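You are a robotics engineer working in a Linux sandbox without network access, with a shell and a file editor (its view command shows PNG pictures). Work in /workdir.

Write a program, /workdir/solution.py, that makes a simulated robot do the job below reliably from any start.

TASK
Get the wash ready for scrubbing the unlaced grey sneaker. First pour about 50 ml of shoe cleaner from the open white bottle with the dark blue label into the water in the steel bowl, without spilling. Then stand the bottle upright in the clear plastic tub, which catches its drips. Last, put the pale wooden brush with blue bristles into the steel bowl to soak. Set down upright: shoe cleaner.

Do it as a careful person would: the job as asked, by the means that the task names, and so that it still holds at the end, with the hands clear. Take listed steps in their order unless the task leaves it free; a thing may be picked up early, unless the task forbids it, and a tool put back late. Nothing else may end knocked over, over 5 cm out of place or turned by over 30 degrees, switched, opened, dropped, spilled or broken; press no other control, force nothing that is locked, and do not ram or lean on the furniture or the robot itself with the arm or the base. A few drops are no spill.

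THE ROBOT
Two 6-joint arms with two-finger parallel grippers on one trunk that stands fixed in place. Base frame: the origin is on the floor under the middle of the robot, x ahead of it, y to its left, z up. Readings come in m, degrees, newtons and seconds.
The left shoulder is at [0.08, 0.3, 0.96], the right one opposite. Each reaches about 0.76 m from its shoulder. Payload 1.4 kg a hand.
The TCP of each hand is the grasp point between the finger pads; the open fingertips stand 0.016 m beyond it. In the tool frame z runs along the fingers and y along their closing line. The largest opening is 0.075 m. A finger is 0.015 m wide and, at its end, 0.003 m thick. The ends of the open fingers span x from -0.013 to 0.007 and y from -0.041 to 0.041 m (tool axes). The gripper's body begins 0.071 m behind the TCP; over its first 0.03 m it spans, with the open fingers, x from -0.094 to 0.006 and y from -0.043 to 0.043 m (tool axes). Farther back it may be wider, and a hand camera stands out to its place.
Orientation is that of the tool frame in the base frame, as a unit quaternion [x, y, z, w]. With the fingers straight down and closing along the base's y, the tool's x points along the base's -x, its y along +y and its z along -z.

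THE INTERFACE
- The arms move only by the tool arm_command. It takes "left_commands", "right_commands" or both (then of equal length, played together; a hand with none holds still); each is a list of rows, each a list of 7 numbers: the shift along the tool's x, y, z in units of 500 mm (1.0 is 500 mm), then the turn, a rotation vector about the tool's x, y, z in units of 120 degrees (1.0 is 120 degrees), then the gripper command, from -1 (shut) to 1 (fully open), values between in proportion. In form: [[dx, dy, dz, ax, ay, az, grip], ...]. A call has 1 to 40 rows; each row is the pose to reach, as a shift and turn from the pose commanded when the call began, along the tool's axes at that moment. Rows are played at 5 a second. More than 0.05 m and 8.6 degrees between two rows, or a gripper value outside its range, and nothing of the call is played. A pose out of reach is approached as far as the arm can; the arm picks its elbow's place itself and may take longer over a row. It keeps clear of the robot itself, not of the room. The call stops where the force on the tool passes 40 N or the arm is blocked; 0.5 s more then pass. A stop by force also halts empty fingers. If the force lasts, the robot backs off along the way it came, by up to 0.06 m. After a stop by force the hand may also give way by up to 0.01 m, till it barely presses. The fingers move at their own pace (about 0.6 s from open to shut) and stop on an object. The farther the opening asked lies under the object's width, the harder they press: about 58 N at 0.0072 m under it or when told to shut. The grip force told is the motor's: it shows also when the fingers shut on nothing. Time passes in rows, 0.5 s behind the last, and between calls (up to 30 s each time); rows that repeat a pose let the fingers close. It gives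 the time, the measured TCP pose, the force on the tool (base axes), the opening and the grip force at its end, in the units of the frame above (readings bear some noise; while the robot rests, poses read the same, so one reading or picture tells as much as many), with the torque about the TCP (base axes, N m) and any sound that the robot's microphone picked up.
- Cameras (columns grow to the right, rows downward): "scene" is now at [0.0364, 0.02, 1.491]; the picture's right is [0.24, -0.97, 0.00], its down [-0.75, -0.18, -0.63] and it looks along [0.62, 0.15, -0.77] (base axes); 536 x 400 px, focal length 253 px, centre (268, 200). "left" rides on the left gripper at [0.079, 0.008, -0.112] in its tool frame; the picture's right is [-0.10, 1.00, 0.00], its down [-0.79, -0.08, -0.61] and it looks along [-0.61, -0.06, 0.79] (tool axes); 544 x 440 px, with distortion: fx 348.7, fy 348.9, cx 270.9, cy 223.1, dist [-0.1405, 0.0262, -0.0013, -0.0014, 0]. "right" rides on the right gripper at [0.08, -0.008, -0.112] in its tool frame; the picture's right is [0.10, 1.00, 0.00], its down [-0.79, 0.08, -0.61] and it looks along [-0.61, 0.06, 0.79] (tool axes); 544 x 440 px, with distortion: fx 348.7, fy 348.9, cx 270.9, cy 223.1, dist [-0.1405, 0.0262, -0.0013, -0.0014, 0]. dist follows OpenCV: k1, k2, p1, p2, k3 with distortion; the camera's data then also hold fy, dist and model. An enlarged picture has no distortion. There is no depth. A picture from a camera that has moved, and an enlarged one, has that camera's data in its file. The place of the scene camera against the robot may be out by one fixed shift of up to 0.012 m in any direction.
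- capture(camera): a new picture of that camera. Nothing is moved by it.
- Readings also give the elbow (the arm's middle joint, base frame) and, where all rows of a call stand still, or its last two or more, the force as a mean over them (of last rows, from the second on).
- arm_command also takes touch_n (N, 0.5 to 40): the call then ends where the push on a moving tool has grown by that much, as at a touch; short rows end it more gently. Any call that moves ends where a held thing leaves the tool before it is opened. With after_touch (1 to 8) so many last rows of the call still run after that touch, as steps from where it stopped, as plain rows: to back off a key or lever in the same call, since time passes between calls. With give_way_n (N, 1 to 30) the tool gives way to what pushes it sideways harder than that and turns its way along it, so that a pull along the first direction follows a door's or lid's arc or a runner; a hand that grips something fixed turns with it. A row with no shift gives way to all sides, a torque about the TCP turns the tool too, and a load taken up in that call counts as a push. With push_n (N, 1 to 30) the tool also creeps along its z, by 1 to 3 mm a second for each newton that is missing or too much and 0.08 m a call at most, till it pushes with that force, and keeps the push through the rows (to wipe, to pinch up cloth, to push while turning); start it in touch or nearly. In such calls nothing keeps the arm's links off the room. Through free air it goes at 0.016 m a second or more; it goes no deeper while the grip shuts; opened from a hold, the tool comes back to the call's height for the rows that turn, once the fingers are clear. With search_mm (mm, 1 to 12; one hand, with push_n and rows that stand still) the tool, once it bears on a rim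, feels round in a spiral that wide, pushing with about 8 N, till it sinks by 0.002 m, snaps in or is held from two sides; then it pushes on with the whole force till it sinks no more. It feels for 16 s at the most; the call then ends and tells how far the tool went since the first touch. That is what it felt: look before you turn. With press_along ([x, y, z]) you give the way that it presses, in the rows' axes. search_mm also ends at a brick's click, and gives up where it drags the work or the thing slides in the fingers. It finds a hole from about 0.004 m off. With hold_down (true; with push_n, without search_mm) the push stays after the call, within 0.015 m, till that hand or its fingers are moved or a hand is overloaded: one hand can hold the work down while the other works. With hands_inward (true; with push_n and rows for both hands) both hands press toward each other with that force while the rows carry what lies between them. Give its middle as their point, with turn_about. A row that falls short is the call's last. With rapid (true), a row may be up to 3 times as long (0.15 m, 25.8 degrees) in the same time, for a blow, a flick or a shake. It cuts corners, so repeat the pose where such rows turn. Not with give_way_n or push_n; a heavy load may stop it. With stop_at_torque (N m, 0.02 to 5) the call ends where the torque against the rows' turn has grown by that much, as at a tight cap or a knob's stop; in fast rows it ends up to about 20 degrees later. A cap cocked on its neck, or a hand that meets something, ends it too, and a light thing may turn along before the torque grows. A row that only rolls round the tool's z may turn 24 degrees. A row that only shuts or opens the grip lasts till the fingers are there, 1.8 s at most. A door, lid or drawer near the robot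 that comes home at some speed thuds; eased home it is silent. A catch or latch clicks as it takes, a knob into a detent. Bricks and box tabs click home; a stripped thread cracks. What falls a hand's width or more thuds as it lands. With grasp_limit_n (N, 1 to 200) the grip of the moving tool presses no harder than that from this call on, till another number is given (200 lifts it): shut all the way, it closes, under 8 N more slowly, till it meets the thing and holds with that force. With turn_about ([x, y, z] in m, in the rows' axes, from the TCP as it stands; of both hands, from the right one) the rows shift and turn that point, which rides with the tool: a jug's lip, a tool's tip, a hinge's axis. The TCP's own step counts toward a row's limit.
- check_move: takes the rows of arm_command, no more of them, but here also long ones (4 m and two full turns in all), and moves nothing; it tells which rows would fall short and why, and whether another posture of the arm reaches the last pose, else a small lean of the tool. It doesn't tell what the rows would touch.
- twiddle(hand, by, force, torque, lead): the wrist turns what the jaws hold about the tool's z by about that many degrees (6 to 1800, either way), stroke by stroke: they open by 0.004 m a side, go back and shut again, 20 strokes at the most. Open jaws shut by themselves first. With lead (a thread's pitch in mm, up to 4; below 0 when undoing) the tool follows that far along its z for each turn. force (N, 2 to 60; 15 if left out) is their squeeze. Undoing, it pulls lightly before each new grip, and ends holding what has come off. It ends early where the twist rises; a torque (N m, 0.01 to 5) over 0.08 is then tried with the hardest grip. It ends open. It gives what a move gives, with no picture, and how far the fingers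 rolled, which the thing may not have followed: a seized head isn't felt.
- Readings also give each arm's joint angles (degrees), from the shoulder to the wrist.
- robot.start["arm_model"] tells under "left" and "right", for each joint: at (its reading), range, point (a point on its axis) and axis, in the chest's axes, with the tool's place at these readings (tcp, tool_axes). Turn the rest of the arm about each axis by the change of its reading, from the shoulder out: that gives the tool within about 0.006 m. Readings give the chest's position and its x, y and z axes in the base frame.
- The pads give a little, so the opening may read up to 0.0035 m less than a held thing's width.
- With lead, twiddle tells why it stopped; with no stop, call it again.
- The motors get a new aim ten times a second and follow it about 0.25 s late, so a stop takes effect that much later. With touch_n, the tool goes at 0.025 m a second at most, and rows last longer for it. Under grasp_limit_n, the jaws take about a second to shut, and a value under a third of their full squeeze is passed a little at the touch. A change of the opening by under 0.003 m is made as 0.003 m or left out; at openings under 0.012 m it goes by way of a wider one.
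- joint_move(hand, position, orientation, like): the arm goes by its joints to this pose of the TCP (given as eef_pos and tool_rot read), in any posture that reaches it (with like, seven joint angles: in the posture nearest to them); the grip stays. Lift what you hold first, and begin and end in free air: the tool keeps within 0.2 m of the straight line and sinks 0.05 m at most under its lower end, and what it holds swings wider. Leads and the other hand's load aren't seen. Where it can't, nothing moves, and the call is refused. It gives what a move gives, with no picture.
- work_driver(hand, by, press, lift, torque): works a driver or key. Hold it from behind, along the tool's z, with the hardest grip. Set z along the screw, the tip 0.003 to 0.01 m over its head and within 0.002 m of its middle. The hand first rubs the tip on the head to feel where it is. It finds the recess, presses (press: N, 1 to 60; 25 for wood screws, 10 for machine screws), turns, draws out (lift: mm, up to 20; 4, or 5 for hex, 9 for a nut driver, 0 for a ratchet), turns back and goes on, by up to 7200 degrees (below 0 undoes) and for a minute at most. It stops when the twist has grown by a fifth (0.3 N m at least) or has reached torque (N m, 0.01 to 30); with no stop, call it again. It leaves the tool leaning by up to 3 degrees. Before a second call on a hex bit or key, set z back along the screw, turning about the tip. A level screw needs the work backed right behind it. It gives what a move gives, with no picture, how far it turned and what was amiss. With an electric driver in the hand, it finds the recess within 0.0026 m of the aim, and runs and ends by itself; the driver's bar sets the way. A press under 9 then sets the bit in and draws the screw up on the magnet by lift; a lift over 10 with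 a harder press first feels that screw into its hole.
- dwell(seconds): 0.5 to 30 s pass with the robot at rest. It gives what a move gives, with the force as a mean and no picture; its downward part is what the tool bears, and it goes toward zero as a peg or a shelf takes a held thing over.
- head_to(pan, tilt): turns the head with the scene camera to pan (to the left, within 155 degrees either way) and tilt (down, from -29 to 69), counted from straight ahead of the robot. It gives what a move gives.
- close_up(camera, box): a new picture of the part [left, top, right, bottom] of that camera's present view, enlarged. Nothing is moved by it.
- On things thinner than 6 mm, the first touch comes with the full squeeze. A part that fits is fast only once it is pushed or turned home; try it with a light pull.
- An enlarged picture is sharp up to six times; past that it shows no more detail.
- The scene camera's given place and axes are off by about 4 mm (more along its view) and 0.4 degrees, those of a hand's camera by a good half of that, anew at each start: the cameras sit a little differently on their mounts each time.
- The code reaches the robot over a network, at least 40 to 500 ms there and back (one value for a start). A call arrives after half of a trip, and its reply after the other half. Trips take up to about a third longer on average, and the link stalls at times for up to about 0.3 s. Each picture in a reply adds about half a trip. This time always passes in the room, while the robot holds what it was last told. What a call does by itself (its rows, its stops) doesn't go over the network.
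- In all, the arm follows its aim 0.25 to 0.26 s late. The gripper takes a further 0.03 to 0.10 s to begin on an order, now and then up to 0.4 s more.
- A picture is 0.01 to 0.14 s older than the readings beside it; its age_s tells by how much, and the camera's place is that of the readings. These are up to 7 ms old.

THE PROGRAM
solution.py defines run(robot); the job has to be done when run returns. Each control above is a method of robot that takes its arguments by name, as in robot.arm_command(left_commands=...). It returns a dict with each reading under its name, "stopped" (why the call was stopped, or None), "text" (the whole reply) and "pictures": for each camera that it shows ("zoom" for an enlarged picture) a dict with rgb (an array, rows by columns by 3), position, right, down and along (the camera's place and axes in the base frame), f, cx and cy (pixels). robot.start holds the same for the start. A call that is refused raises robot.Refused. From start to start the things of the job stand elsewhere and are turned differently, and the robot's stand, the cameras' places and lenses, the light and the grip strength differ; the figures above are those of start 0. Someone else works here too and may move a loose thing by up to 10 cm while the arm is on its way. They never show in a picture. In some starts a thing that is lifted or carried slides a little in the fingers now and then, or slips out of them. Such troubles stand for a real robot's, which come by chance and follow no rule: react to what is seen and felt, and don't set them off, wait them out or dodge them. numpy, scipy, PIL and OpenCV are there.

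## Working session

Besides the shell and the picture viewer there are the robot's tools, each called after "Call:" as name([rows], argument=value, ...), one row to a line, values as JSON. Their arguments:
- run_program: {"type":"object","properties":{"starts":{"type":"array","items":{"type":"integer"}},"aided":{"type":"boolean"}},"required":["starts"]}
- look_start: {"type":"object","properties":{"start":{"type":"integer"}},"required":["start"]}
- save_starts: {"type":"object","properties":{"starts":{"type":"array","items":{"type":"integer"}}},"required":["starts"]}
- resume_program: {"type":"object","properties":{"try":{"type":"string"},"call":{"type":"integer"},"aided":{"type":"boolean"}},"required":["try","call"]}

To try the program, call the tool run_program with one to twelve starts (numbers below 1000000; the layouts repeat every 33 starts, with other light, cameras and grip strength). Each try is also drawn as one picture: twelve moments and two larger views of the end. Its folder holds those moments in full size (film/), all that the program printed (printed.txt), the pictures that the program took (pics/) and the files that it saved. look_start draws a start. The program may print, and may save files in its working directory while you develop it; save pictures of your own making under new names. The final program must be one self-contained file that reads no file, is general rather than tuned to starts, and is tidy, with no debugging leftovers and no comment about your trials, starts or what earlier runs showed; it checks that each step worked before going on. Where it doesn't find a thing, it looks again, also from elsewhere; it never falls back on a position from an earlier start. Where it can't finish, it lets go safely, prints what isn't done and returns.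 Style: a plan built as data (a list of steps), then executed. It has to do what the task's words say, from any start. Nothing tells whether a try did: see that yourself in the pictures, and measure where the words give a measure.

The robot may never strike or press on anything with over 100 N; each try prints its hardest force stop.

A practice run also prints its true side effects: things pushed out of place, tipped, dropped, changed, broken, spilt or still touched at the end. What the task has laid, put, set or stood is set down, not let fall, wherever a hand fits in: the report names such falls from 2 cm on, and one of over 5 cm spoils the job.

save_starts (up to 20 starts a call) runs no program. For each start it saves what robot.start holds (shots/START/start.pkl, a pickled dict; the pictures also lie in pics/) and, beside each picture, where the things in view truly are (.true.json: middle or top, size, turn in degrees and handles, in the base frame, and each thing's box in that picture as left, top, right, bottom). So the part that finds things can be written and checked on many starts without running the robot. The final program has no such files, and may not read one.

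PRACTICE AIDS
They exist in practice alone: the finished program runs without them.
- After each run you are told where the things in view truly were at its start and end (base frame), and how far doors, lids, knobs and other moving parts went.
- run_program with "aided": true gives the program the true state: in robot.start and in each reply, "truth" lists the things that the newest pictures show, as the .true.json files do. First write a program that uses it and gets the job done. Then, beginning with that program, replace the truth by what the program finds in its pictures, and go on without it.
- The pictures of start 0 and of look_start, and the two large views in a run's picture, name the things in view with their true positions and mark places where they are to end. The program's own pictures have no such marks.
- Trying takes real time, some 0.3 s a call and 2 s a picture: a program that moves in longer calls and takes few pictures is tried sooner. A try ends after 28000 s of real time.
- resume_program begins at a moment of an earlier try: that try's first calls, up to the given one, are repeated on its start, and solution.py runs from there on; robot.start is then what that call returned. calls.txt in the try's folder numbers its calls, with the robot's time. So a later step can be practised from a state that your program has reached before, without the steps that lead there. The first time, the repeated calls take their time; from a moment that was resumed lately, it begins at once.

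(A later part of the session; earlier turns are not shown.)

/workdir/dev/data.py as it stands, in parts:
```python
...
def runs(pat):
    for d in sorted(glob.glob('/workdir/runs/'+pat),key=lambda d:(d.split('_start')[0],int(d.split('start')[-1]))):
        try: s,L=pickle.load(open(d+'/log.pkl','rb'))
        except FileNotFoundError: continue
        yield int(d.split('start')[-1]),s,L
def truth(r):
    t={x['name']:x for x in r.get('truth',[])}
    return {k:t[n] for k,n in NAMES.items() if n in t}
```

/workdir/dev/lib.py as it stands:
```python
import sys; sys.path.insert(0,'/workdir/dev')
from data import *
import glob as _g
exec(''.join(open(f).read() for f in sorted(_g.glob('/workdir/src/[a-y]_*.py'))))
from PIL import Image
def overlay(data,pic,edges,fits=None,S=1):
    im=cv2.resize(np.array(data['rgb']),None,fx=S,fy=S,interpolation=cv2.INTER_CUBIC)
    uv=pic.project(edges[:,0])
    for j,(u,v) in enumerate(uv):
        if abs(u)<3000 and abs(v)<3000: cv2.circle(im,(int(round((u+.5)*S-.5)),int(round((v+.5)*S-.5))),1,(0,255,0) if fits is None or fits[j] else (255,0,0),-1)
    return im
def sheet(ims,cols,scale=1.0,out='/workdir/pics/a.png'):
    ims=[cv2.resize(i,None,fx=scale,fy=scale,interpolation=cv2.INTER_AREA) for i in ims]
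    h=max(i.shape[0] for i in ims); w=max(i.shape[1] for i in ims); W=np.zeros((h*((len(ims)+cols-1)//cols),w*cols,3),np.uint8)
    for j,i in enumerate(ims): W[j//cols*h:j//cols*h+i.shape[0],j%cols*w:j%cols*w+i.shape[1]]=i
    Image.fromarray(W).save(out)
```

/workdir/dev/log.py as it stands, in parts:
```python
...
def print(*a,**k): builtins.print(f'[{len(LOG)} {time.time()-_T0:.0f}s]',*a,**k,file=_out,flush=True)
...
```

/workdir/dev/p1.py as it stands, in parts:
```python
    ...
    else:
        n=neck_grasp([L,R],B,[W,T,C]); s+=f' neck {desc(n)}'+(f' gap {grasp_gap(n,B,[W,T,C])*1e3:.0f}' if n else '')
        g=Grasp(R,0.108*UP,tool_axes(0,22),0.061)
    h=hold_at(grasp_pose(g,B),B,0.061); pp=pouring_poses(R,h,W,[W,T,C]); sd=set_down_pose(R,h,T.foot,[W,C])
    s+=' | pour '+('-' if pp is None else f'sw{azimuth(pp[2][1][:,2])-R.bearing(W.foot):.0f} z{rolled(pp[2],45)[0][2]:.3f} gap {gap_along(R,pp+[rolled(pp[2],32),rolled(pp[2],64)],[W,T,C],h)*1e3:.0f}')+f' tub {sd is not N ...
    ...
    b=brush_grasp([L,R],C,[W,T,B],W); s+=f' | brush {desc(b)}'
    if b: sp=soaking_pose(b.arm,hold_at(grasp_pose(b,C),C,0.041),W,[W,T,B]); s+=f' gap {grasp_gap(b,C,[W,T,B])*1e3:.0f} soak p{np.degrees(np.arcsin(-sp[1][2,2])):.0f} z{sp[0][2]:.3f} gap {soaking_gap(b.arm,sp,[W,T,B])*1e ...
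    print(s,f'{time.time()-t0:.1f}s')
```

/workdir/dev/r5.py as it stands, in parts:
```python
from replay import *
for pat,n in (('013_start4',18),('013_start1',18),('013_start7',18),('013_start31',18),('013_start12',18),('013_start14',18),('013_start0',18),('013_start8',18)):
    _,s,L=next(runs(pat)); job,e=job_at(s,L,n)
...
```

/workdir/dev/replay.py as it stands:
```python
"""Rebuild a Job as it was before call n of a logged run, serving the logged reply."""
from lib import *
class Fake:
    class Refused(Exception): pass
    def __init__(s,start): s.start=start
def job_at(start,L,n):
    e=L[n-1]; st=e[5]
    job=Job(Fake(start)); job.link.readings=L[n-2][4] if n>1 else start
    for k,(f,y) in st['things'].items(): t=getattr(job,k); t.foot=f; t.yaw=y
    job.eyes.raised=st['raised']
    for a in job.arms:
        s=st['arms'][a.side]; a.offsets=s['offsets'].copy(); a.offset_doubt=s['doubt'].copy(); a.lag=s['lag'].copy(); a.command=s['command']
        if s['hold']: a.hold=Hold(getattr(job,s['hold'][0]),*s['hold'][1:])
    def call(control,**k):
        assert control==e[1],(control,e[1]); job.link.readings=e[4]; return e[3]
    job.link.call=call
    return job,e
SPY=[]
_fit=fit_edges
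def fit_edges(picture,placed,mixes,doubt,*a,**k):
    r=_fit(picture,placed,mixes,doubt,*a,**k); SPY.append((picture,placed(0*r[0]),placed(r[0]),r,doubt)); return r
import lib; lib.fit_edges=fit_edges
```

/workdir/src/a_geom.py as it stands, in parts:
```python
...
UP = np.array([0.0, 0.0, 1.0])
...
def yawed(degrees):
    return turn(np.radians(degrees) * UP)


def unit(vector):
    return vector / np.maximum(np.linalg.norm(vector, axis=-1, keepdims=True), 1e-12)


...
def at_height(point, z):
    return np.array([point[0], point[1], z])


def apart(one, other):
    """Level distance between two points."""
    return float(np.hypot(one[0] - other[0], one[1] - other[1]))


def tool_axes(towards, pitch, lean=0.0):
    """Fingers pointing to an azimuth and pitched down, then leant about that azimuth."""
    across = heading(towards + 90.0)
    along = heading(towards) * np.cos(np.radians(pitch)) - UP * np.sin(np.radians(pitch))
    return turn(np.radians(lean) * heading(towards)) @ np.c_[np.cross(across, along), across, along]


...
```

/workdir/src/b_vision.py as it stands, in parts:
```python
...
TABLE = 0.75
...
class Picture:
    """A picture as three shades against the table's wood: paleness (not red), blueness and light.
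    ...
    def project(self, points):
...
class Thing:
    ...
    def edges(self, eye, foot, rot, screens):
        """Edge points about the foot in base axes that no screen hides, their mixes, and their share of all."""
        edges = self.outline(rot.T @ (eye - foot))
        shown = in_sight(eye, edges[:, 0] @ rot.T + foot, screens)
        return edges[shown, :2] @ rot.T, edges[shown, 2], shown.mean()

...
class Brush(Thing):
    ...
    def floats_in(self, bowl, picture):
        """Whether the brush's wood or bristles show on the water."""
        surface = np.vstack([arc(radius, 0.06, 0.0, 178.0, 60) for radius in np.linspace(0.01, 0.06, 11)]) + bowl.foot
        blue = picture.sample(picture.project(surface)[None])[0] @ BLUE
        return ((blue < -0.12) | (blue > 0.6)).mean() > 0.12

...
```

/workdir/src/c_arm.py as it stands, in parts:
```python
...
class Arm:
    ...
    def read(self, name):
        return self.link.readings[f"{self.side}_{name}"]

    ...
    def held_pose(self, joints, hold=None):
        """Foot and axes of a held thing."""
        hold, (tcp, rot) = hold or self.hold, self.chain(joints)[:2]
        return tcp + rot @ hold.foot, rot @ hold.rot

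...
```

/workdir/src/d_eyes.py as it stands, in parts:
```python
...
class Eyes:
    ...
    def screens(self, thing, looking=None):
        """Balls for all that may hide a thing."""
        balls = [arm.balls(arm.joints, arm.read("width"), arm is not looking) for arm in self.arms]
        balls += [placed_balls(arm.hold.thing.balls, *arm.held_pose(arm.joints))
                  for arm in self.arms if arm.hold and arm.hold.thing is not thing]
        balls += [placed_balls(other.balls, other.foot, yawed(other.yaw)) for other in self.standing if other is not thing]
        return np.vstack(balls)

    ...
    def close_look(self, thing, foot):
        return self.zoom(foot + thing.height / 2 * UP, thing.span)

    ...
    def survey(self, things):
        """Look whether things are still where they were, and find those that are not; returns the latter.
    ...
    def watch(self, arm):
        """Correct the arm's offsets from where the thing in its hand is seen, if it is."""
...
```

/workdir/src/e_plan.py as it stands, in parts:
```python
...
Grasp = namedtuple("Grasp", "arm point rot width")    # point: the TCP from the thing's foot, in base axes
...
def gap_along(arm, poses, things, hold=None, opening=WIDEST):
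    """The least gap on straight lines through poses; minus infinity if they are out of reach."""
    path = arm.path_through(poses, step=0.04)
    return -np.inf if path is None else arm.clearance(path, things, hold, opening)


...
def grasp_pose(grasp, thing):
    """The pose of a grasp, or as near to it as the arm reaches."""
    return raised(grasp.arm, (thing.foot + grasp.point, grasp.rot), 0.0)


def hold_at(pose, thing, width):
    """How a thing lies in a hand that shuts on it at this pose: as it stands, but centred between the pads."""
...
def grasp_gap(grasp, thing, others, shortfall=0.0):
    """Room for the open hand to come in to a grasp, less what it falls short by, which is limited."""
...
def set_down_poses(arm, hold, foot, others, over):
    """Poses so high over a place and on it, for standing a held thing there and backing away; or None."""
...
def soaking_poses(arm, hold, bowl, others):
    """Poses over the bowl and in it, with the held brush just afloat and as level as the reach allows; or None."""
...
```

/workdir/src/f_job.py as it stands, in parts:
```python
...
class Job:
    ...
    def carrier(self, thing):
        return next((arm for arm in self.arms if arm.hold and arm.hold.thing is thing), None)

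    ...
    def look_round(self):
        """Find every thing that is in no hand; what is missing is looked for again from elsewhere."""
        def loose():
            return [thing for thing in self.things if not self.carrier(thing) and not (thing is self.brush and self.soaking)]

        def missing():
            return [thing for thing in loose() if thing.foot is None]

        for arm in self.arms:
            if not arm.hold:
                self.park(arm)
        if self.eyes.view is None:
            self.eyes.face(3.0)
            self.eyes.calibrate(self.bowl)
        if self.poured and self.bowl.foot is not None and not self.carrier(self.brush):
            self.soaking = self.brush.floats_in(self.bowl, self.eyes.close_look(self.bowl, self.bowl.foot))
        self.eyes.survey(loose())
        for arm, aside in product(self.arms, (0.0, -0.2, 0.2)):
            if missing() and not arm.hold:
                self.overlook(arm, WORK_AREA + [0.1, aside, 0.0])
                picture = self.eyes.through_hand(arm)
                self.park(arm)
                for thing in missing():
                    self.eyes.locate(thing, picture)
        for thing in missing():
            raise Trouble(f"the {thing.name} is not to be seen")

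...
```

```bash
cd /workdir && python3 - <<'EOF'
def sub(p,old,new):
    s=open(p).read(); assert s.count(old)==1,(p,old,s.count(old)); open(p,'w').write(s.replace(old,new))
J='src/f_job.py'
sub(J,'''        if self.poured and self.bowl.foot is not None and not self.carrier(self.brush):
            self.soaking = self.brush.floats_in(self.bowl, self.eyes.close_look(self.bowl, self.bowl.foot))
        self.eyes.survey(loose())
''','''        self.eyes.survey(loose())
        if self.poured and self.brush in loose() and self.bowl.foot is not None:
            if self.brush.foot is None or apart(self.brush.foot, self.bowl.foot) < self.bowl.radius:
                self.soaking = self.brush.floats_in(self.bowl, self.eyes.close_look(self.bowl, self.bowl.foot))
''')
p='dev/p1.py'
sub(p,"sd=set_down_pose(R,h,T.foot,[W,C])","sd=set_down_poses(R,h,T.foot,[W,C],0.06)")
sub(p,"(f' gap {grasp_gap(n,B,[W,T,C])*1e3:.0f}' if n else '')","(f' gap {grasp_gap(n,B,[W,T,C],0.016)*1e3:.0f} short {(grasp_pose(n,B)[0]-B.foot)@unit(at_height(n.rot[:,2],0))*-1e3:.0f}' if n else '')")
sub(p,"g=Grasp(R,0.108*UP,tool_axes(0,22),0.061)","g=Grasp(R,0.108*UP,tool_axes(0,22),0.061); B.foot=np.array([0.65,-0.3,TABLE])")
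sub(p,"sp=soaking_pose(b.arm,hold_at(grasp_pose(b,C),C,0.041),W,[W,T,B]); s+=","sps=soaking_poses(b.arm,hold_at(grasp_pose(b,C),C,0.041),W,[W,T,B]); sp=sps[1]; s+=")
sub(p,"soaking_gap(b.arm,sp,[W,T,B])","gap_along(b.arm,sps,[W,T,B])")
EOF
cd dev; python3 p1.py; cat > r7.py <<'EOF'
from replay import *
ims=[]
for st,s,L in runs('013*'):
    ns=[e[0] for e in L if e[1]=='close_up' and e[5]['arms']['right']['hold'] and e[5]['arms']['right']['hold'][0]=='bottle' and e[3]['pictures']['zoom']['f']<900]
    for n in (ns[0],ns[-1]):
        job,e=job_at(s,L,n); d=e[3]['pictures']['zoom']; job.eyes.close_look=lambda *a: Picture(d,job.eyes.raised*UP); a=job.right
        T=truth(e[3]); w=at_height(job.tub.foot-T['tub']['centre'],0)
        def err(): f,r=a.held_pose(a.joints); return ((f+r[:,2]*0.094-T['bottle']['centre']-w)*1e3).round(0)
        e0=err(); SPY.clear(); job.eyes.watch(a)
        print(st,n,e0,err(),SPY and (len(SPY[-1][3].fits),SPY[-1][3].fits.mean().round(2)))
EOF
python3 r7.py
```

```text
 0 R0.748 body - neck l p20 l0 gap 33 short -4 | pour sw-0 z0.935 gap 13 tub True | brush l p60 l0 gap 20 soak p60 z0.812 gap 27 1.3s
 1 R0.842 body - neck l p14 l0 gap 13 short 7 | pour sw0 z0.935 gap 13 tub True | brush l p76 l10 gap 12 soak p76 z0.812 gap 23 8.2s
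 2 R0.715 body r p22 l0 gap 29 | pour sw-0 z0.935 gap 13 tub True | brush l p80 l0 gap 19 soak p80 z0.812 gap 26 1.4s
 3 R0.698 body r p22 l0 gap 50 | pour sw0 z0.935 gap 13 tub True | brush l p60 l0 gap 20 soak p60 z0.812 gap 27 1.5s
 4 R0.786 body - neck l p14 l0 gap 14 short -3 | pour sw0 z0.935 gap 13 tub True | brush l p60 l0 gap 20 soak p60 z0.812 gap 27 2.2s
 5 R0.732 body r p22 l0 gap 47 | pour sw0 z0.935 gap 13 tub True | brush l p60 l0 gap 20 soak p60 z0.812 gap 27 1.3s
 6 R0.749 body r p17 l0 gap 18 | pour sw0 z0.947 gap 16 tub True | brush l p49 l10 gap 14 soak p58 z0.812 gap 17 9.8s
 7 R0.756 body - neck r p8 l0 gap 44 short -4 | pour sw0 z0.935 gap 13 tub True | brush l p80 l0 gap 19 soak p70 z0.812 gap 27 2.3s
 8 R0.734 body r p17 l0 gap 28 | pour sw0 z0.947 gap 16 tub True | brush l p90 l0 gap 17 soak p90 z0.812 gap 25 1.4s
 9 R0.754 body r p12 l0 gap 10 | pour sw0 z0.947 gap 11 tub True | brush l p60 l0 gap 20 soak p60 z0.812 gap 27 1.7s
10 R0.688 body r p22 l0 gap 24 | pour sw0 z0.935 gap 13 tub True | brush l p60 l0 gap 20 soak p60 z0.812 gap 27 1.1s
11 R0.707 body r p22 l0 gap 32 | pour sw0 z0.935 gap 13 tub True | brush l p70 l0 gap 19 soak p70 z0.812 gap 27 1.1s
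12 R0.769 body - neck r p-0 l0 gap 29 short -4 | pour sw0 z0.935 gap 13 tub True | brush r p60 l0 gap 20 soak p50 z0.812 gap 21 1.8s
13 R0.828 body - neck l p28 l0 gap 51 short -4 | pour sw0 z0.935 gap 13 tub True | brush l p60 l0 gap 20 soak p60 z0.812 gap 27 1.5s
14 R0.811 body - neck l p20 l0 gap 27 short -4 | pour sw0 z0.935 gap 13 tub True | brush l p60 l0 gap 20 soak p60 z0.812 gap 27 2.1s
15 R0.772 body - neck l p28 l0 gap 56 short -4 | pour sw0 z0.935 gap 13 tub True | brush l p60 l0 gap 20 soak p60 z0.812 gap 27 1.3s
16 R0.711 body r p22 l0 gap 27 | pour sw0 z0.935 gap 13 tub True | brush l p60 l0 gap 20 soak p60 z0.812 gap 27 1.2s
17 R0.748 body r p17 l0 gap 40 | pour sw0 z0.947 gap 16 tub True | brush l p60 l0 gap 20 soak p60 z0.812 gap 27 1.3s
18 R0.712 body r p22 l0 gap 18 | pour sw0 z0.935 gap 13 tub True | brush l p59 l10 gap 13 soak p59 z0.812 gap 18 3.4s
19 R0.702 body r p22 l0 gap 28 | pour sw0 z0.935 gap 13 tub True | brush l p60 l0 gap 20 soak p60 z0.812 gap 27 1.3s
20 R0.679 body r p22 l0 gap 18 | pour sw0 z0.935 gap 13 tub True | brush l p40 l0 gap 22 soak p50 z0.812 gap 23 1.5s
21 R0.688 body r p22 l0 gap 24 | pour sw0 z0.935 gap 13 tub True | brush l p60 l0 gap 20 soak p60 z0.812 gap 27 1.5s
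22 R0.666 body r p22 l0 gap 26 | pour sw0 z0.935 gap 13 tub True | brush l p60 l0 gap 20 soak p60 z0.812 gap 27 1.3s
23 R0.709 body r p22 l0 gap 24 | pour sw0 z0.935 gap 13 tub True | brush l p60 l0 gap 20 soak p60 z0.812 gap 27 1.1s
24 R0.779 body - neck l p28 l0 gap 50 short -4 | pour sw0 z0.935 gap 13 tub True | brush l p60 l0 gap 20 soak p60 z0.812 gap 27 1.3s
25 R0.763 body - neck l p14 l0 gap 24 short -4 | pour sw0 z0.935 gap 13 tub True | brush l p80 l0 gap 19 soak p80 z0.812 gap 26 2.1s
26 R0.770 body - neck l p14 l0 gap 25 short -4 | pour sw0 z0.935 gap 13 tub True | brush l p54 l-20 gap 7 soak p63 z0.812 gap 14 14.0s
27 R0.746 body r p17 l0 gap 16 | pour sw0 z0.947 gap 16 tub True | brush l p68 l10 gap 11 soak p68 z0.812 gap 22 4.2s
28 R0.777 body - neck l p20 l0 gap 31 short -4 | pour sw0 z0.935 gap 13 tub True | brush l p60 l0 gap 20 soak p60 z0.812 gap 27 1.7s
29 R0.763 body - neck l p28 l0 gap 61 short -4 | pour sw0 z0.935 gap 13 tub True | brush l p60 l0 gap 20 soak p60 z0.812 gap 27 1.4s
30 R0.749 body r p12 l0 gap 30 | pour sw0 z0.947 gap 11 tub True | brush r p60 l0 gap 20 soak p50 z0.812 gap 21 1.5s
31 R0.782 body - neck r p-5 l0 gap 21 short 5 | pour sw-0 z0.935 gap 13 tub True | brush r p40 l0 gap 22 soak p40 z0.812 gap 16 7.2s
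32 R0.683 body r p22 l0 gap 41 | pour sw0 z0.935 gap 13 tub True | brush l p60 l0 gap 20 soak p60 z0.812 gap 27 0.8s
0 42 [ 7. -3.  1.] [ 8. -0.  8.] (46, np.float64(0.74))
0 97 [ 7. -5. -2.] [10. -3.  5.] (48, np.float64(0.6))
1 63 [-2.  2.  1.] [-1.  2.  4.] (45, np.float64(0.76))
1 118 [ 3.  3. -3.] [4. 0. 0.] (50, np.float64(0.7))
4 58 [ 1.  2. -2.] [ 1.  3. -0.] (42, np.float64(0.76))
4 107 [-2. -2. -5.] [0. 1. 1.] (44, np.float64(0.66))
5 31 [-2. -2. -2.] [-1. -1.  2.] (43, np.float64(0.6))
5 81 [-2. -1. -4.] [ 1. -0. -0.] (48, np.float64(0.77))
6 33 [ 2. -1. -2.] [ 1.  1. -1.] (47, np.float64(0.79))
6 78 [ 3. -1.  2.] [3. 0. 2.] (50, np.float64(0.72))
7 51 [-2. -2. -3.] [-1. -0.  2.] (53, np.float64(0.85))
7 98 [-3. -2. -2.] [-1. -1.  1.] (56, np.float64(0.54))
8 34 [ 1. -2. -0.] [1. 0. 2.] (47, np.float64(0.83))
8 92 [ 2. -1. -1.] [ 2.  0. -2.] (51, np.float64(0.55))
9 35 [ 1. -3. -0.] [-0. -0.  2.] (46, np.float64(0.83))
9 88 [-0. -2. -5.] [ 3. -0.  0.] (53, np.float64(0.75))
12 46 [-1. -1. -2.] [1. 0. 3.] (48, np.float64(0.83))
12 103 [ 2.  2. -3.] [3. 0. 0.] (48, np.float64(0.69))
14 45 [2. 0. 0.] [ 1.  2. -0.] (43, np.float64(0.7))
14 94 [ 3.  0. -3.] [ 4.  1. -2.] (46, np.float64(0.67))
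20 31 [-1.  1. -2.] [1. 1. 1.] (43, np.float64(0.72))
20 84 [-6. -7. -7.] [1. 0. 0.] (47, np.float64(0.87))
31 70 [3. 0. 0.] [3. 2. 1.] (52, np.float64(0.73))
31 119 [ 3. -1.  1.] [4. 2. 2.] (48, np.float64(0.6))
```

```bash
cd /workdir/dev; cat > r8.py <<'EOF'
from replay import *
import sys
for st,s,L in runs(sys.argv[1]):
    e=next(e for e in L if e[5]['things']['brush'][0] is not None); T=truth(L[3][3]); T.update(truth(e[3]))
    print(st,'raised %.1f'%(1e3*e[5]['raised']),{k:((v[0]-T[k]['centre'])[:2]*1e3).round(0).tolist() for k,v in e[5]['things'].items()},'yaw',[round((e[5]['things'][k][1]-T[k]['yaw']+90)%180-90,1) for k in('tub','brush')])
EOF
python3 r8.py '013*'; python3 - <<'EOF'
from replay import *
_,s,L=next(runs('013_start0')); ims=[]
for n in (42,97):
    job,e=job_at(s,L,n); d=e[3]['pictures']['zoom']; job.eyes.close_look=lambda *a: Picture(d,job.eyes.raised*UP); a=job.right
    job.eyes.watch(a); pic,e0,e1,r,_=SPY[-1]; c=pic.project(e1[:,0]).mean(0)
    E,m,_=job.tub.edges(pic.eye,job.tub.foot,yawed(job.tub.yaw),job.eyes.screens(job.tub))
    for ee,f in((e0,None),(e1,r.fits)):
        im=overlay(d,pic,np.vstack([ee,E+job.tub.foot]),None if f is None else np.r_[f,np.ones(len(E),bool)],S=3); x,y=(c*3).astype(int); ims.append(im[max(0,y-170):y+280,max(0,x-170):x+170])
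sheet(ims,4)
EOF
```

```text
0 raised 3.3 {'bottle': [4.0, 13.0], 'bowl': [7.0, 13.0], 'tub': [4.0, 14.0], 'brush': [6.0, 12.0]} yaw [np.float64(0.1), np.float64(0.4)]
1 raised -3.2 {'bottle': [-15.0, -2.0], 'bowl': [-10.0, -1.0], 'tub': [-13.0, -1.0], 'brush': [-12.0, -0.0]} yaw [np.float64(-0.1), np.float64(-0.4)]
4 raised -3.3 {'bottle': [-3.0, -10.0], 'bowl': [-3.0, -10.0], 'tub': [-3.0, -10.0], 'brush': [-2.0, -10.0]} yaw [np.float64(-0.4), np.float64(0.3)]
5 raised -6.0 {'bottle': [8.0, 2.0], 'bowl': [10.0, 1.0], 'tub': [10.0, 2.0], 'brush': [10.0, 1.0]} yaw [np.float64(-0.0), np.float64(0.5)]
6 raised 1.7 {'bottle': [-3.0, 8.0], 'bowl': [-0.0, 8.0], 'tub': [-1.0, 8.0], 'brush': [-0.0, 7.0]} yaw [np.float64(-0.1), np.float64(0.1)]
7 raised -5.3 {'bottle': [7.0, 3.0], 'bowl': [8.0, 3.0], 'tub': [7.0, 4.0], 'brush': [8.0, 3.0]} yaw [np.float64(-0.1), np.float64(-0.1)]
8 raised 1.2 {'bottle': [-1.0, 5.0], 'bowl': [6.0, 7.0], 'tub': [2.0, 6.0], 'brush': [4.0, 7.0]} yaw [np.float64(-0.8), np.float64(-0.4)]
9 raised -7.0 {'bottle': [6.0, 9.0], 'bowl': [7.0, 9.0], 'tub': [6.0, 10.0], 'brush': [7.0, 9.0]} yaw [np.float64(0.1), np.float64(0.3)]
12 raised -0.4 {'bottle': [-14.0, -1.0], 'bowl': [-9.0, 0.0], 'tub': [-13.0, -1.0], 'brush': [-11.0, -1.0]} yaw [np.float64(0.1), np.float64(-0.2)]
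14 raised -3.9 {'bottle': [-7.0, -3.0], 'bowl': [-5.0, -4.0], 'tub': [-4.0, -4.0], 'brush': [-4.0, -4.0]} yaw [np.float64(0.5), np.float64(0.6)]
20 raised 0.5 {'bottle': [11.0, -4.0], 'bowl': [13.0, -3.0], 'tub': [10.0, -4.0], 'brush': [13.0, -4.0]} yaw [np.float64(-0.3), np.float64(-0.1)]
31 raised -2.0 {'bottle': [6.0, 3.0], 'bowl': [7.0, 3.0], 'tub': [6.0, 3.0], 'brush': [8.0, 3.0]} yaw [np.float64(0.5), np.float64(-0.2)]
```

View /workdir/pics/a.png

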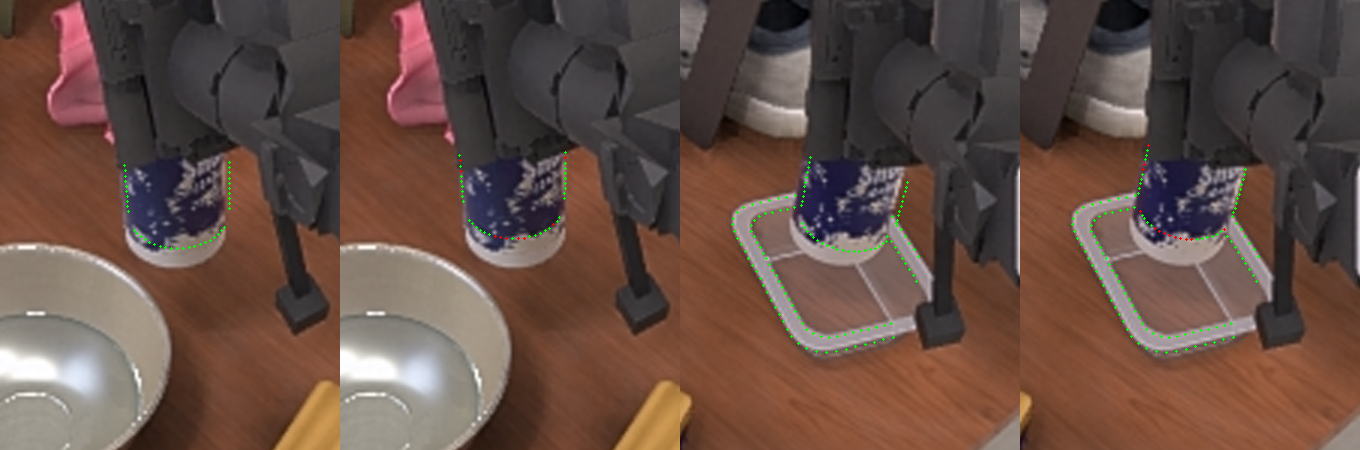

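```bash
cd /workdir && wc -l src/*.py dev/*.py && cat src/a_geom.py src/b_vision.py
```

```text
    87 src/a_geom.py
   350 src/b_vision.py
   270 src/c_arm.py
   156 src/d_eyes.py
   190 src/e_plan.py
   326 src/f_job.py
    45 dev/base.py
    11 dev/data.py
    22 dev/e1.py
    38 dev/e2.py
    23 dev/e3.py
    20 dev/e4.py
    21 dev/e5.py
    32 dev/e6.py
    19 dev/e7.py
    13 dev/elbow.py
    20 dev/g1.py
    16 dev/g2.py
    16 dev/lib.py
    55 dev/log.py
     3 dev/nopour.py
    25 dev/p1.py
    20 dev/p2.py
    14 dev/r1.py
    22 dev/r2.py
    11 dev/r3.py
    19 dev/r4.py
    12 dev/r5.py
    17 dev/r6.py
    10 dev/r7.py
     5 dev/r8.py
    22 dev/replay.py
    15 dev/v1.py
    31 dev/v2.py
    33 dev/v3.py
    50 dev/vis.py
    18 dev/w1.py
    21 dev/w2.py
  2078 total
"""Pour shoe cleaner into the bowl, stand the bottle in the tub, and put the brush in to soak."""
from collections import namedtuple
from itertools import product

import cv2
import numpy as np
from scipy.spatial.transform import Rotation

UP = np.array([0.0, 0.0, 1.0])


class Trouble(Exception):
    """A step could not be carried out."""


# ---------------------------------------------------------------- geometry

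def turn(vector):
    """Rotation matrix of a rotation vector (radians)."""
    return cv2.Rodrigues(np.asarray(vector, float))[0]


def turn_between(start, end):
    """Rotation vector, in base axes, that takes one orientation to another."""
    return Rotation.from_matrix(end @ start.T).as_rotvec()


def yawed(degrees):
    return turn(np.radians(degrees) * UP)


def unit(vector):
    return vector / np.maximum(np.linalg.norm(vector, axis=-1, keepdims=True), 1e-12)


def heading(degrees):
    """Level unit vector(s) at an azimuth."""
    angle = np.radians(degrees)
    return np.stack([np.cos(angle), np.sin(angle), 0.0 * angle], -1)


def azimuth(vector):
    return np.degrees(np.arctan2(vector[1], vector[0]))


def at_height(point, z):
    return np.array([point[0], point[1], z])


def apart(one, other):
    """Level distance between two points."""
    return float(np.hypot(one[0] - other[0], one[1] - other[1]))


def tool_axes(towards, pitch, lean=0.0):
    """Fingers pointing to an azimuth and pitched down, then leant about that azimuth."""
    across = heading(towards + 90.0)
    along = heading(towards) * np.cos(np.radians(pitch)) - UP * np.sin(np.radians(pitch))
    return turn(np.radians(lean) * heading(towards)) @ np.c_[np.cross(across, along), across, along]


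def eased(count):
    """Fractions of a way, starting and ending gently."""
    return (1.0 - np.cos(np.pi * np.arange(1, count + 1) / count)) / 2.0


def solid(out, above):
    """Distance from a prism, given the distances beyond its side and its top; below 0 inside."""
    return np.hypot(np.maximum(out, 0.0), np.maximum(above, 0.0)) + np.minimum(np.maximum(out, above), 0.0)


def box_distance(points, yaw, length, width):
    """Level distance of points from a rectangle about the origin; below 0 inside."""
    along, across = (np.abs(points[..., :2] @ heading(yaw + angle)[:2]) for angle in (0.0, 90.0))
    return solid(along - length / 2, across - width / 2)


def placed_balls(balls, origin, rot):
    """Balls (x, y, z, radius) taken from their own frame to the one it is placed in."""
    return np.c_[balls[:, :3] @ rot.T + origin, balls[:, 3]]


def in_sight(eye, points, balls):
    """Which points no ball hides from the eye."""
    rays, centres = points - eye, balls[:, :3] - eye
    nearest = np.clip(rays @ centres.T / (rays ** 2).sum(1)[:, None], 0.0, 1.0)
    return (np.linalg.norm(nearest[..., None] * rays[:, None] - centres, axis=-1) > balls[:, 3]).all(1)


# ---------------------------------------------------------------- pictures

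TABLE = 0.75
PALE, BLUE, LIGHT = np.eye(3)

Fit = namedtuple("Fit", "x doubt seen fits")    # parameters, their covariance, and which points are in view and agree


def ramp(values, low, high):
    return np.clip((values - low) / (high - low), 0.0, 1.0)


class Picture:
    """A picture as three shades against the table's wood: paleness (not red), blueness and light.

    shift and rot correct the camera's given place.
    """

    def __init__(self, data, shift, rot=np.eye(3)):
        self.eye = rot @ data["position"] + shift
        self.axes = unit(np.array([data["right"], data["down"], data["along"]])) @ rot.T
        self.focal = np.array([data["f"], data.get("fy", data["f"])])
        self.centre = np.array([data["cx"], data["cy"]])
        self.dist = data.get("dist", [0.0] * 5)
        smooth = cv2.GaussianBlur(np.asarray(data["rgb"], np.float32), (0, 0), 0.8)
        red, green, blue = cv2.split(np.log(smooth + 8.0))
        self.shades = cv2.merge([green - red, blue - green, green])
        wood = (np.abs(red - green - 0.42) < 0.18) & (np.abs(green - blue - 0.28) < 0.2)
        self.shades -= np.median(self.shades[wood], 0) if wood.any() else np.float32([-0.42, -0.28, 4.6])

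    def project(self, points):
        x, y, z = np.moveaxis((points - self.eye) @ self.axes.T, -1, 0)
        x, y = np.clip([x, y] / np.maximum(z, 1e-3), -3.0, 3.0)
        k1, k2, p1, p2, _ = self.dist
        r = x * x + y * y
        grown = 1.0 + r * (k1 + r * k2)
        bent = [x * grown + 2 * p1 * x * y + p2 * (r + 2 * x * x), y * grown + p1 * (r + 2 * y * y) + 2 * p2 * x * y]
        return np.stack(bent, -1) * self.focal + self.centre

    def shows(self, pixels):
        return ((pixels > 2) & (pixels < np.array(self.shades.shape[1::-1]) - 3)).all(-1)

    def sample(self, pixels):
        return cv2.remap(self.shades, np.float32(pixels), None, cv2.INTER_LINEAR, borderMode=cv2.BORDER_REPLICATE)

    def normals(self, edges):
        """Pixels of edge points, and the normals there toward the richer side."""
        pixels = self.project(edges)
        along = unit(pixels[:, 1] - pixels[:, 0])
        return pixels[:, 0], np.c_[along[:, 1], -along[:, 0]]


def curve(points, mix, kept=slice(None)):
    """Edge points along a line that has more of a mix of shades on its left.

    Each row holds a point, a point just farther along the line, and the mix.
    """
    further = points + 1e-4 * unit(np.gradient(points, axis=0))
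    return np.stack([points, further, np.broadcast_to(mix, points.shape)], 1)[kept]


def arc(radius, height, middle, half, count):
    return radius * heading(np.linspace(middle - half, middle + half, count)) + height * UP


def rounded_box(length, width, corner, height):
    """Anticlockwise outline of a rectangle with round corners, in even steps."""
    corners = [heading(np.linspace(0, 90, 8) + 90 * i) * corner
               + [x * (length / 2 - corner), y * (width / 2 - corner), height]
               for i, (x, y) in enumerate([(1, 1), (-1, 1), (-1, -1), (1, -1)])]
    line = np.vstack(corners + [corners[0][:1]])
    run = np.r_[0.0, np.cumsum(np.linalg.norm(np.diff(line, axis=0), axis=1))]
    return np.stack([np.interp(np.linspace(0, run[-1], 70, endpoint=False), run, axis) for axis in line.T], 1)


def contrast(differences, mixes):
    """How much shades rise in the way of their mixes; for a mix of zero, how much they change at all."""
    change = np.linalg.norm(differences * [0.5, 0.5, 0.3], axis=-1)
    return np.where(mixes.any(-1), (differences * mixes).sum(-1), change)


def best_shift(picture, pixels, normals, mixes, reach):
    """The shift of a whole outline, in pixels, that puts most of it on edges."""
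    seen = picture.shows(pixels)
    if not seen.any():
        return np.zeros(2)
    pixels, normals, mixes = pixels[seen], normals[seen], mixes[seen]
    steps = np.arange(-reach, reach + 1.0, 2.0)
    shifts = np.stack(np.meshgrid(steps, steps), -1).reshape(-1, 1, 2)
    rise = contrast(picture.sample(pixels + shifts + 3 * normals) - picture.sample(pixels + shifts - 3 * normals), mixes)
    score = np.clip(rise / 0.25, -0.3, 1.0).mean(1) - 0.05 * (shifts[:, 0] ** 2).sum(1) / reach ** 2
    return shifts[np.argmax(score), 0]


def nearest_edges(picture, pixels, normals, mixes, reach):
    """For each point, how far along its normal the strongest edge lies, and whether there is one."""
    steps = np.arange(-reach - 1.0, reach + 1.01, 0.5)
    profile = picture.sample(pixels[:, None] + steps[:, None] * normals[:, None])
    rise, steps = contrast(profile[:, 4:] - profile[:, :-4], mixes[:, None]), steps[2:-2]
    best = np.argmax(rise[:, 1:-1] * (1.0 - 0.4 * (steps[1:-1] / reach) ** 2), 1) + 1
    before, peak, after = (rise[np.arange(len(best)), best + k] for k in (-1, 0, 1))
    offsets = steps[best] + 0.25 * np.clip((before - after) / np.minimum(before - 2 * peak + after, -1e-9), -1, 1)
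    return offsets, (peak > 0.025) & (peak >= np.maximum(before, after))


def descend(picture, placed, mixes, state, search, reaches):
    """Move parameters of unit prior to where the model's edges lie on the nearest ones in the picture."""
    for reach in [None] * bool(search) + list(reaches):
        pixels, normals = picture.normals(placed(state))
        seen = picture.shows(pixels)
        if reach is None:
            offsets, found = normals @ best_shift(picture, pixels, normals, mixes, search), True
            scales = [10.0 * search]
        else:
            offsets, found = nearest_edges(picture, pixels, normals, mixes, reach)
            scales = np.geomspace(reach, max(1.0, reach / 5.0), 6)
        slopes = np.stack([((picture.project(placed(state + nudge)[:, 0]) - pixels) * normals).sum(1) / 0.01
                           for nudge in 0.01 * np.eye(len(state))], 1)
        change = np.zeros(len(state))
        for scale in scales:
            weights = (seen & found) / (1.0 + ((offsets - slopes @ change) / scale) ** 2) ** 2 / 6.0
            information = slopes.T @ (weights[:, None] * slopes) + np.eye(len(state))
            change = np.linalg.solve(information, slopes.T @ (weights * offsets) - state)
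        state = state + change
    return Fit(state, np.linalg.inv(information), seen, seen & found & (np.abs(offsets - slopes @ change) < 1.5))


def fit_edges(picture, placed, mixes, doubt, search=0, reaches=(8, 5, 3), restarts=0):
    """Find the parameters that lay a model's edges on those of the picture.

    placed(x) gives the edge points for parameters x, whose prior is 0 with covariance doubt.
    With search, the outline is first shifted as a whole by up to so many pixels.
    With restarts, so many draws from the prior are tried as well.
    """
    root = np.linalg.cholesky(doubt)
    starts = np.vstack([np.zeros(len(root)), np.random.default_rng(0).normal(size=(restarts, len(root)))])
    best = max((descend(picture, lambda state: placed(root @ state), mixes, start, search, reaches) for start in starts),
               key=lambda fit: fit.fits.sum() - fit.x @ fit.x)
    return best._replace(x=root @ best.x, doubt=root @ best.doubt @ root.T)


# ---------------------------------------------------------------- the things

CELL = 0.003
GRID = np.stack(np.meshgrid(np.arange(0.2, 1.0, CELL), np.arange(-0.52, 0.45, CELL), [TABLE], indexing="ij"), -1)[:, :, 0]
PATCH = np.stack(np.meshgrid(*[np.arange(-40, 41) * CELL] * 2, indexing="ij"), -1)


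def from_above(picture, height):
    """The three shades over the table's grid, for what lies at this height above it."""
    pixels = picture.project(GRID + height * UP)
    return cv2.split(picture.sample(pixels) * np.float32(picture.shows(pixels))[..., None])


def mean_over(values, region):
    """Mean of a map over a region of PATCH round each cell."""
    return cv2.filter2D(np.float32(values), -1, np.float32(region / region.sum()))


class Thing:
    """Something of known shape on the table. foot is the middle of its underside."""

    name, height, span, yaws = "", 0.0, 0.0, [0.0]
    balls = np.zeros((0, 4))

    def __init__(self):
        self.foot, self.yaw = None, 0.0

    def outline(self, eye):
        """Edges in the thing's own frame, as seen from a point of that frame."""
        raise NotImplementedError

    def likeness(self, picture):
        """For each of yaws, how much each cell of the grid looks like the thing."""
        raise NotImplementedError

    def distance(self, points):
        """Distance of points from the thing's surface."""
        raise NotImplementedError

    def genuine(self, picture, foot, yaw):
        """Whether what has the thing's outline here is the thing, and not a look-alike."""
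        return True

    def edges(self, eye, foot, rot, screens):
        """Edge points about the foot in base axes that no screen hides, their mixes, and their share of all."""
        edges = self.outline(rot.T @ (eye - foot))
        shown = in_sight(eye, edges[:, 0] @ rot.T + foot, screens)
        return edges[shown, :2] @ rot.T, edges[shown, 2], shown.mean()

    def candidates(self, picture):
        """The likeliest feet and yaws; for a thing that had a place, only those near it."""
        scores = np.array(self.likeness(picture))
        if self.foot is not None:
            scores[:, np.linalg.norm(GRID - self.foot, axis=-1) > 0.13] = -1.0
        for _ in range(3):
            yaw, *cell = np.unravel_index(np.argmax(scores), scores.shape)
            foot = GRID[tuple(cell)]
            yield foot, self.yaws[yaw]
            scores[:, np.linalg.norm(GRID - foot, axis=-1) < 0.04] = -1.0

    def fit(self, picture, foot, yaw, screens, search=40, height_doubt=0.003):
        """Foot and yaw refined on a picture; None unless enough of the outline is seen and agrees."""
        doubt = np.diag([0.02, 0.02, height_doubt, 0.15 if len(self.yaws) > 1 else 1e-6]) ** 2
        for search, reaches in ((search, (12, 8, 5)), (0, (5, 3, 3))):
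            edges, mixes, shown = self.edges(picture.eye, foot, yawed(yaw), screens)
            if shown < 0.25:
                return None
            x, _, seen, fits = fit_edges(picture, lambda x: edges @ turn(x[3] * UP).T + foot + x[:3],
                                         mixes, doubt, search, reaches)
            foot, yaw = foot + x[:3], yaw + np.degrees(x[3])
        return (foot, yaw) if fits.sum() > 0.55 * seen.sum() and shown * fits.mean() > 0.22 else None


class Bottle(Thing):
    name, height, span = "shoe cleaner bottle", 0.188, 0.24
    radius, neck_radius, label = 0.0313, 0.0124, (0.017, 0.1167)
    profile = np.array([[0.008, 0.0313], [0.134, 0.0313], [0.140, 0.030], [0.150, 0.0243], [0.160, 0.0174]])
    balls = np.array([[0.0, 0.0, height, 0.031] for height in np.linspace(0.03, 0.128, 6)] + [[0.0, 0.0, 0.174, 0.016]]
                     + [[*(0.024 * heading(angle) + 0.007 * UP), 0.008] for angle in range(0, 360, 45)])
    weight, centre = 2.5, 0.07 * UP

    def outline(self, eye):
        towards, distance = azimuth(eye), np.hypot(*eye[:2])
        high = eye[2] > self.height    # only then is it the table that the flanks stand against
        white, navy = high * (0.7 * PALE + 0.3 * LIGHT), high * 0.5 * (PALE + BLUE)
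        heights = np.r_[np.linspace(0.02, 0.11, 22), np.linspace(0.12, 0.156, 10)]
        radii = np.interp(heights, *self.profile.T)
        grazing = (radii - np.gradient(radii, heights) * (heights - eye[2])) / distance
        flank = np.degrees(np.arccos(np.clip(grazing, -0.8, 0.8)))
        mix = np.where(heights[:, None] < self.label[1], navy, white)
        parts = [curve(arc(self.radius, self.label[1], towards, 62, 24), 0.5 * (LIGHT - BLUE)),
                 curve(arc(self.radius, self.label[0], towards, 62, 20), 0.5 * (BLUE - LIGHT)),
                 curve(arc(self.neck_radius, self.height, towards + 180 * high, 70, 8), white)]
        for side in (1, -1):
            body = radii[:, None] * heading(towards + side * flank) + heights[:, None] * UP
            neck = self.neck_radius * heading(towards + side * 88.0) + np.linspace(0.174, 0.185, 4)[:, None] * UP
            parts += [curve(body, side * mix, np.abs(grazing) < 0.8), curve(neck, side * white)]
        return np.vstack(parts)

    def likeness(self, picture):
        reach = np.linalg.norm(PATCH, axis=-1)
        pale, blue, _ = np.moveaxis([from_above(picture, height) for height in (0.02, 0.04, 0.06)], 1, 0)
        navy = (ramp(blue, 0.4, 0.65) * ramp(pale, 0.15, 0.3)).mean(0)
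        pale, _, light = np.moveaxis([from_above(picture, height) for height in (0.11, 0.13)], 1, 0)
        white = (ramp(pale, 0.15, 0.3) * ramp(light, 0.1, 0.5)).mean(0)
        return [mean_over(navy, reach < 0.028) * mean_over(white, reach < 0.022)]

    def distance(self, points):
        out, up = np.linalg.norm((points - self.foot)[:, :2], axis=1), points[:, 2] - self.foot[2]
        return np.minimum(solid(out - self.radius, up - 0.148), solid(out - 0.016, up - self.height))


class Bowl(Thing):
    name, height, span, radius = "steel bowl", 0.085, 0.24, 0.0954
    level = 0.04    # of the water
    wall = np.array([[0.04, 0.002], [0.051, 0.009], [0.062, 0.02], [0.075, 0.04], [0.084, 0.057], [0.094, 0.085]])

    def outline(self, eye):
        return curve(arc(self.radius, self.height, 0.0, 178.0, 90), PALE)

    def likeness(self, picture):
        reach = np.linalg.norm(PATCH, axis=-1)
        pale, _, light = from_above(picture, self.height)
        grey = ramp(pale, 0.15, 0.3) * ramp(light, -0.2, 0.1)
        return [mean_over(grey, np.abs(reach - 0.075) < 0.016) - mean_over(grey, np.abs(reach - 0.106) < 0.008)]

    def radius_at(self, height):
        return np.interp(height, self.wall[:, 1], self.wall[:, 0])

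    def distance(self, points):
        out, up = np.linalg.norm((points - self.foot)[:, :2], axis=1), points[:, 2] - self.foot[2]
        heights = np.linspace(self.wall[0, 1], self.height, 30)
        return np.hypot(out[:, None] - self.radius_at(heights), up[:, None] - heights).min(1) - 0.002

    def water(self, picture, foot, screens):
        """Millilitres of water, from where its edge meets the far wall; None if that is not seen."""
        rim = curve(arc(1.0, 0.0, azimuth(foot - picture.eye), 105.0, 150), PALE + BLUE)

        def edge(x):
            return rim[:, :2] * self.radius_at(self.level + x[0]) + foot + (self.level + x[0]) * UP

        rim = rim[in_sight(picture.eye, edge([0.0])[:, 0], screens)]
        if len(rim) < 30:
            return None
        x, _, _, fits = fit_edges(picture, edge, rim[:, 2], np.array([[0.01 ** 2]]), 0, (20, 12, 8, 5, 3, 3))
        if fits.mean() < 0.4:
            return None
        self.level += x[0]
        return 1e6 * np.pi * np.mean(self.radius_at(np.linspace(0.0, self.level, 200)) ** 2) * self.level


class Tub(Thing):
    name, height, span, yaws = "plastic tub", 0.041, 0.2, np.arange(0.0, 180.0, 10.0)
    length, width, flange = 0.142, 0.112, 0.0114

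    def outline(self, eye):
        mix = 0.7 * PALE + 0.3 * LIGHT
        inner = rounded_box(self.length - 2 * self.flange, self.width - 2 * self.flange, 0.0163, self.height)
        return np.vstack([curve(rounded_box(self.length, self.width, 0.022, self.height), mix), curve(inner, -mix)])

    def likeness(self, picture):
        pale = ramp(from_above(picture, self.height)[0], 0.0, 0.3)
        scores = []
        for yaw in self.yaws:
            out = box_distance(PATCH, yaw, self.length - 0.04, self.width - 0.04) - 0.02
            flange, outside, inside = (mean_over(pale, np.abs(out - at) < 0.005) for at in (-0.005, 0.009, -0.02))
            scores.append(flange - np.maximum(outside, inside))
        return scores

    def distance(self, points):
        return solid(box_distance(points - self.foot, self.yaw, self.length, self.width),
                     points[:, 2] - self.foot[2] - self.height)


class Brush(Thing):
    name, height, span, yaws = "brush", 0.044, 0.17, np.arange(0.0, 180.0, 10.0)
    length, width, block = 0.098, 0.041, 0.018
    balls = np.array([[x, 0.0, 0.022, 0.022] for x in (-0.028, 0.0, 0.028)]
                     + [[x, y, z, 0.007] for x, y, z in product((-0.042, 0.042), (-0.0135, 0.0135), (0.007, 0.037))])
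    weight, centre = 0.5, 0.03 * UP

    def outline(self, eye):
        top = rounded_box(self.length, self.width, 0.008, self.height - 0.001)
        facing = (np.cross(np.gradient(top, axis=0), UP) * (eye - top)).sum(1) > 0.0
        mix = 0.5 * (LIGHT - BLUE)
        return np.vstack([curve(top, mix, ~facing), curve(top - (self.block - 0.002) * UP, mix, facing)])

    def likeness(self, picture):
        pale, blue, light = from_above(picture, self.height - 0.004)
        wood = ramp(-blue, 0.1, 0.22) * ramp(light, 0.15, 0.4) * ramp(-pale, -0.36, -0.28)
        _, blue, light = from_above(picture, 0.005)
        bristles = mean_over(ramp(blue, 0.5, 0.8) * ramp(-light, 0.0, 0.4), np.linalg.norm(PATCH, axis=-1) < 0.06)
        outs = [box_distance(PATCH, yaw, self.length, self.width) for yaw in self.yaws]
        return [(mean_over(wood, out < 0.0) - mean_over(wood, np.abs(out - 0.014) < 0.008))
                * (0.3 + 0.7 * ramp(bristles, 0.0, 0.02)) for out in outs]

    def genuine(self, picture, foot, yaw):
        bristles = rounded_box(self.length - 0.008, self.width - 0.006, 0.008, 0.007) @ yawed(yaw).T + foot
        return (picture.sample(picture.project(bristles)[None])[0] @ BLUE > 0.6).mean() > 0.05

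    def floats_in(self, bowl, picture):
        """Whether the brush's wood or bristles show on the water."""
        surface = np.vstack([arc(radius, 0.06, 0.0, 178.0, 60) for radius in np.linspace(0.01, 0.06, 11)]) + bowl.foot
        blue = picture.sample(picture.project(surface)[None])[0] @ BLUE
        return ((blue < -0.12) | (blue > 0.6)).mean() > 0.12

    distance = Tub.distance
```

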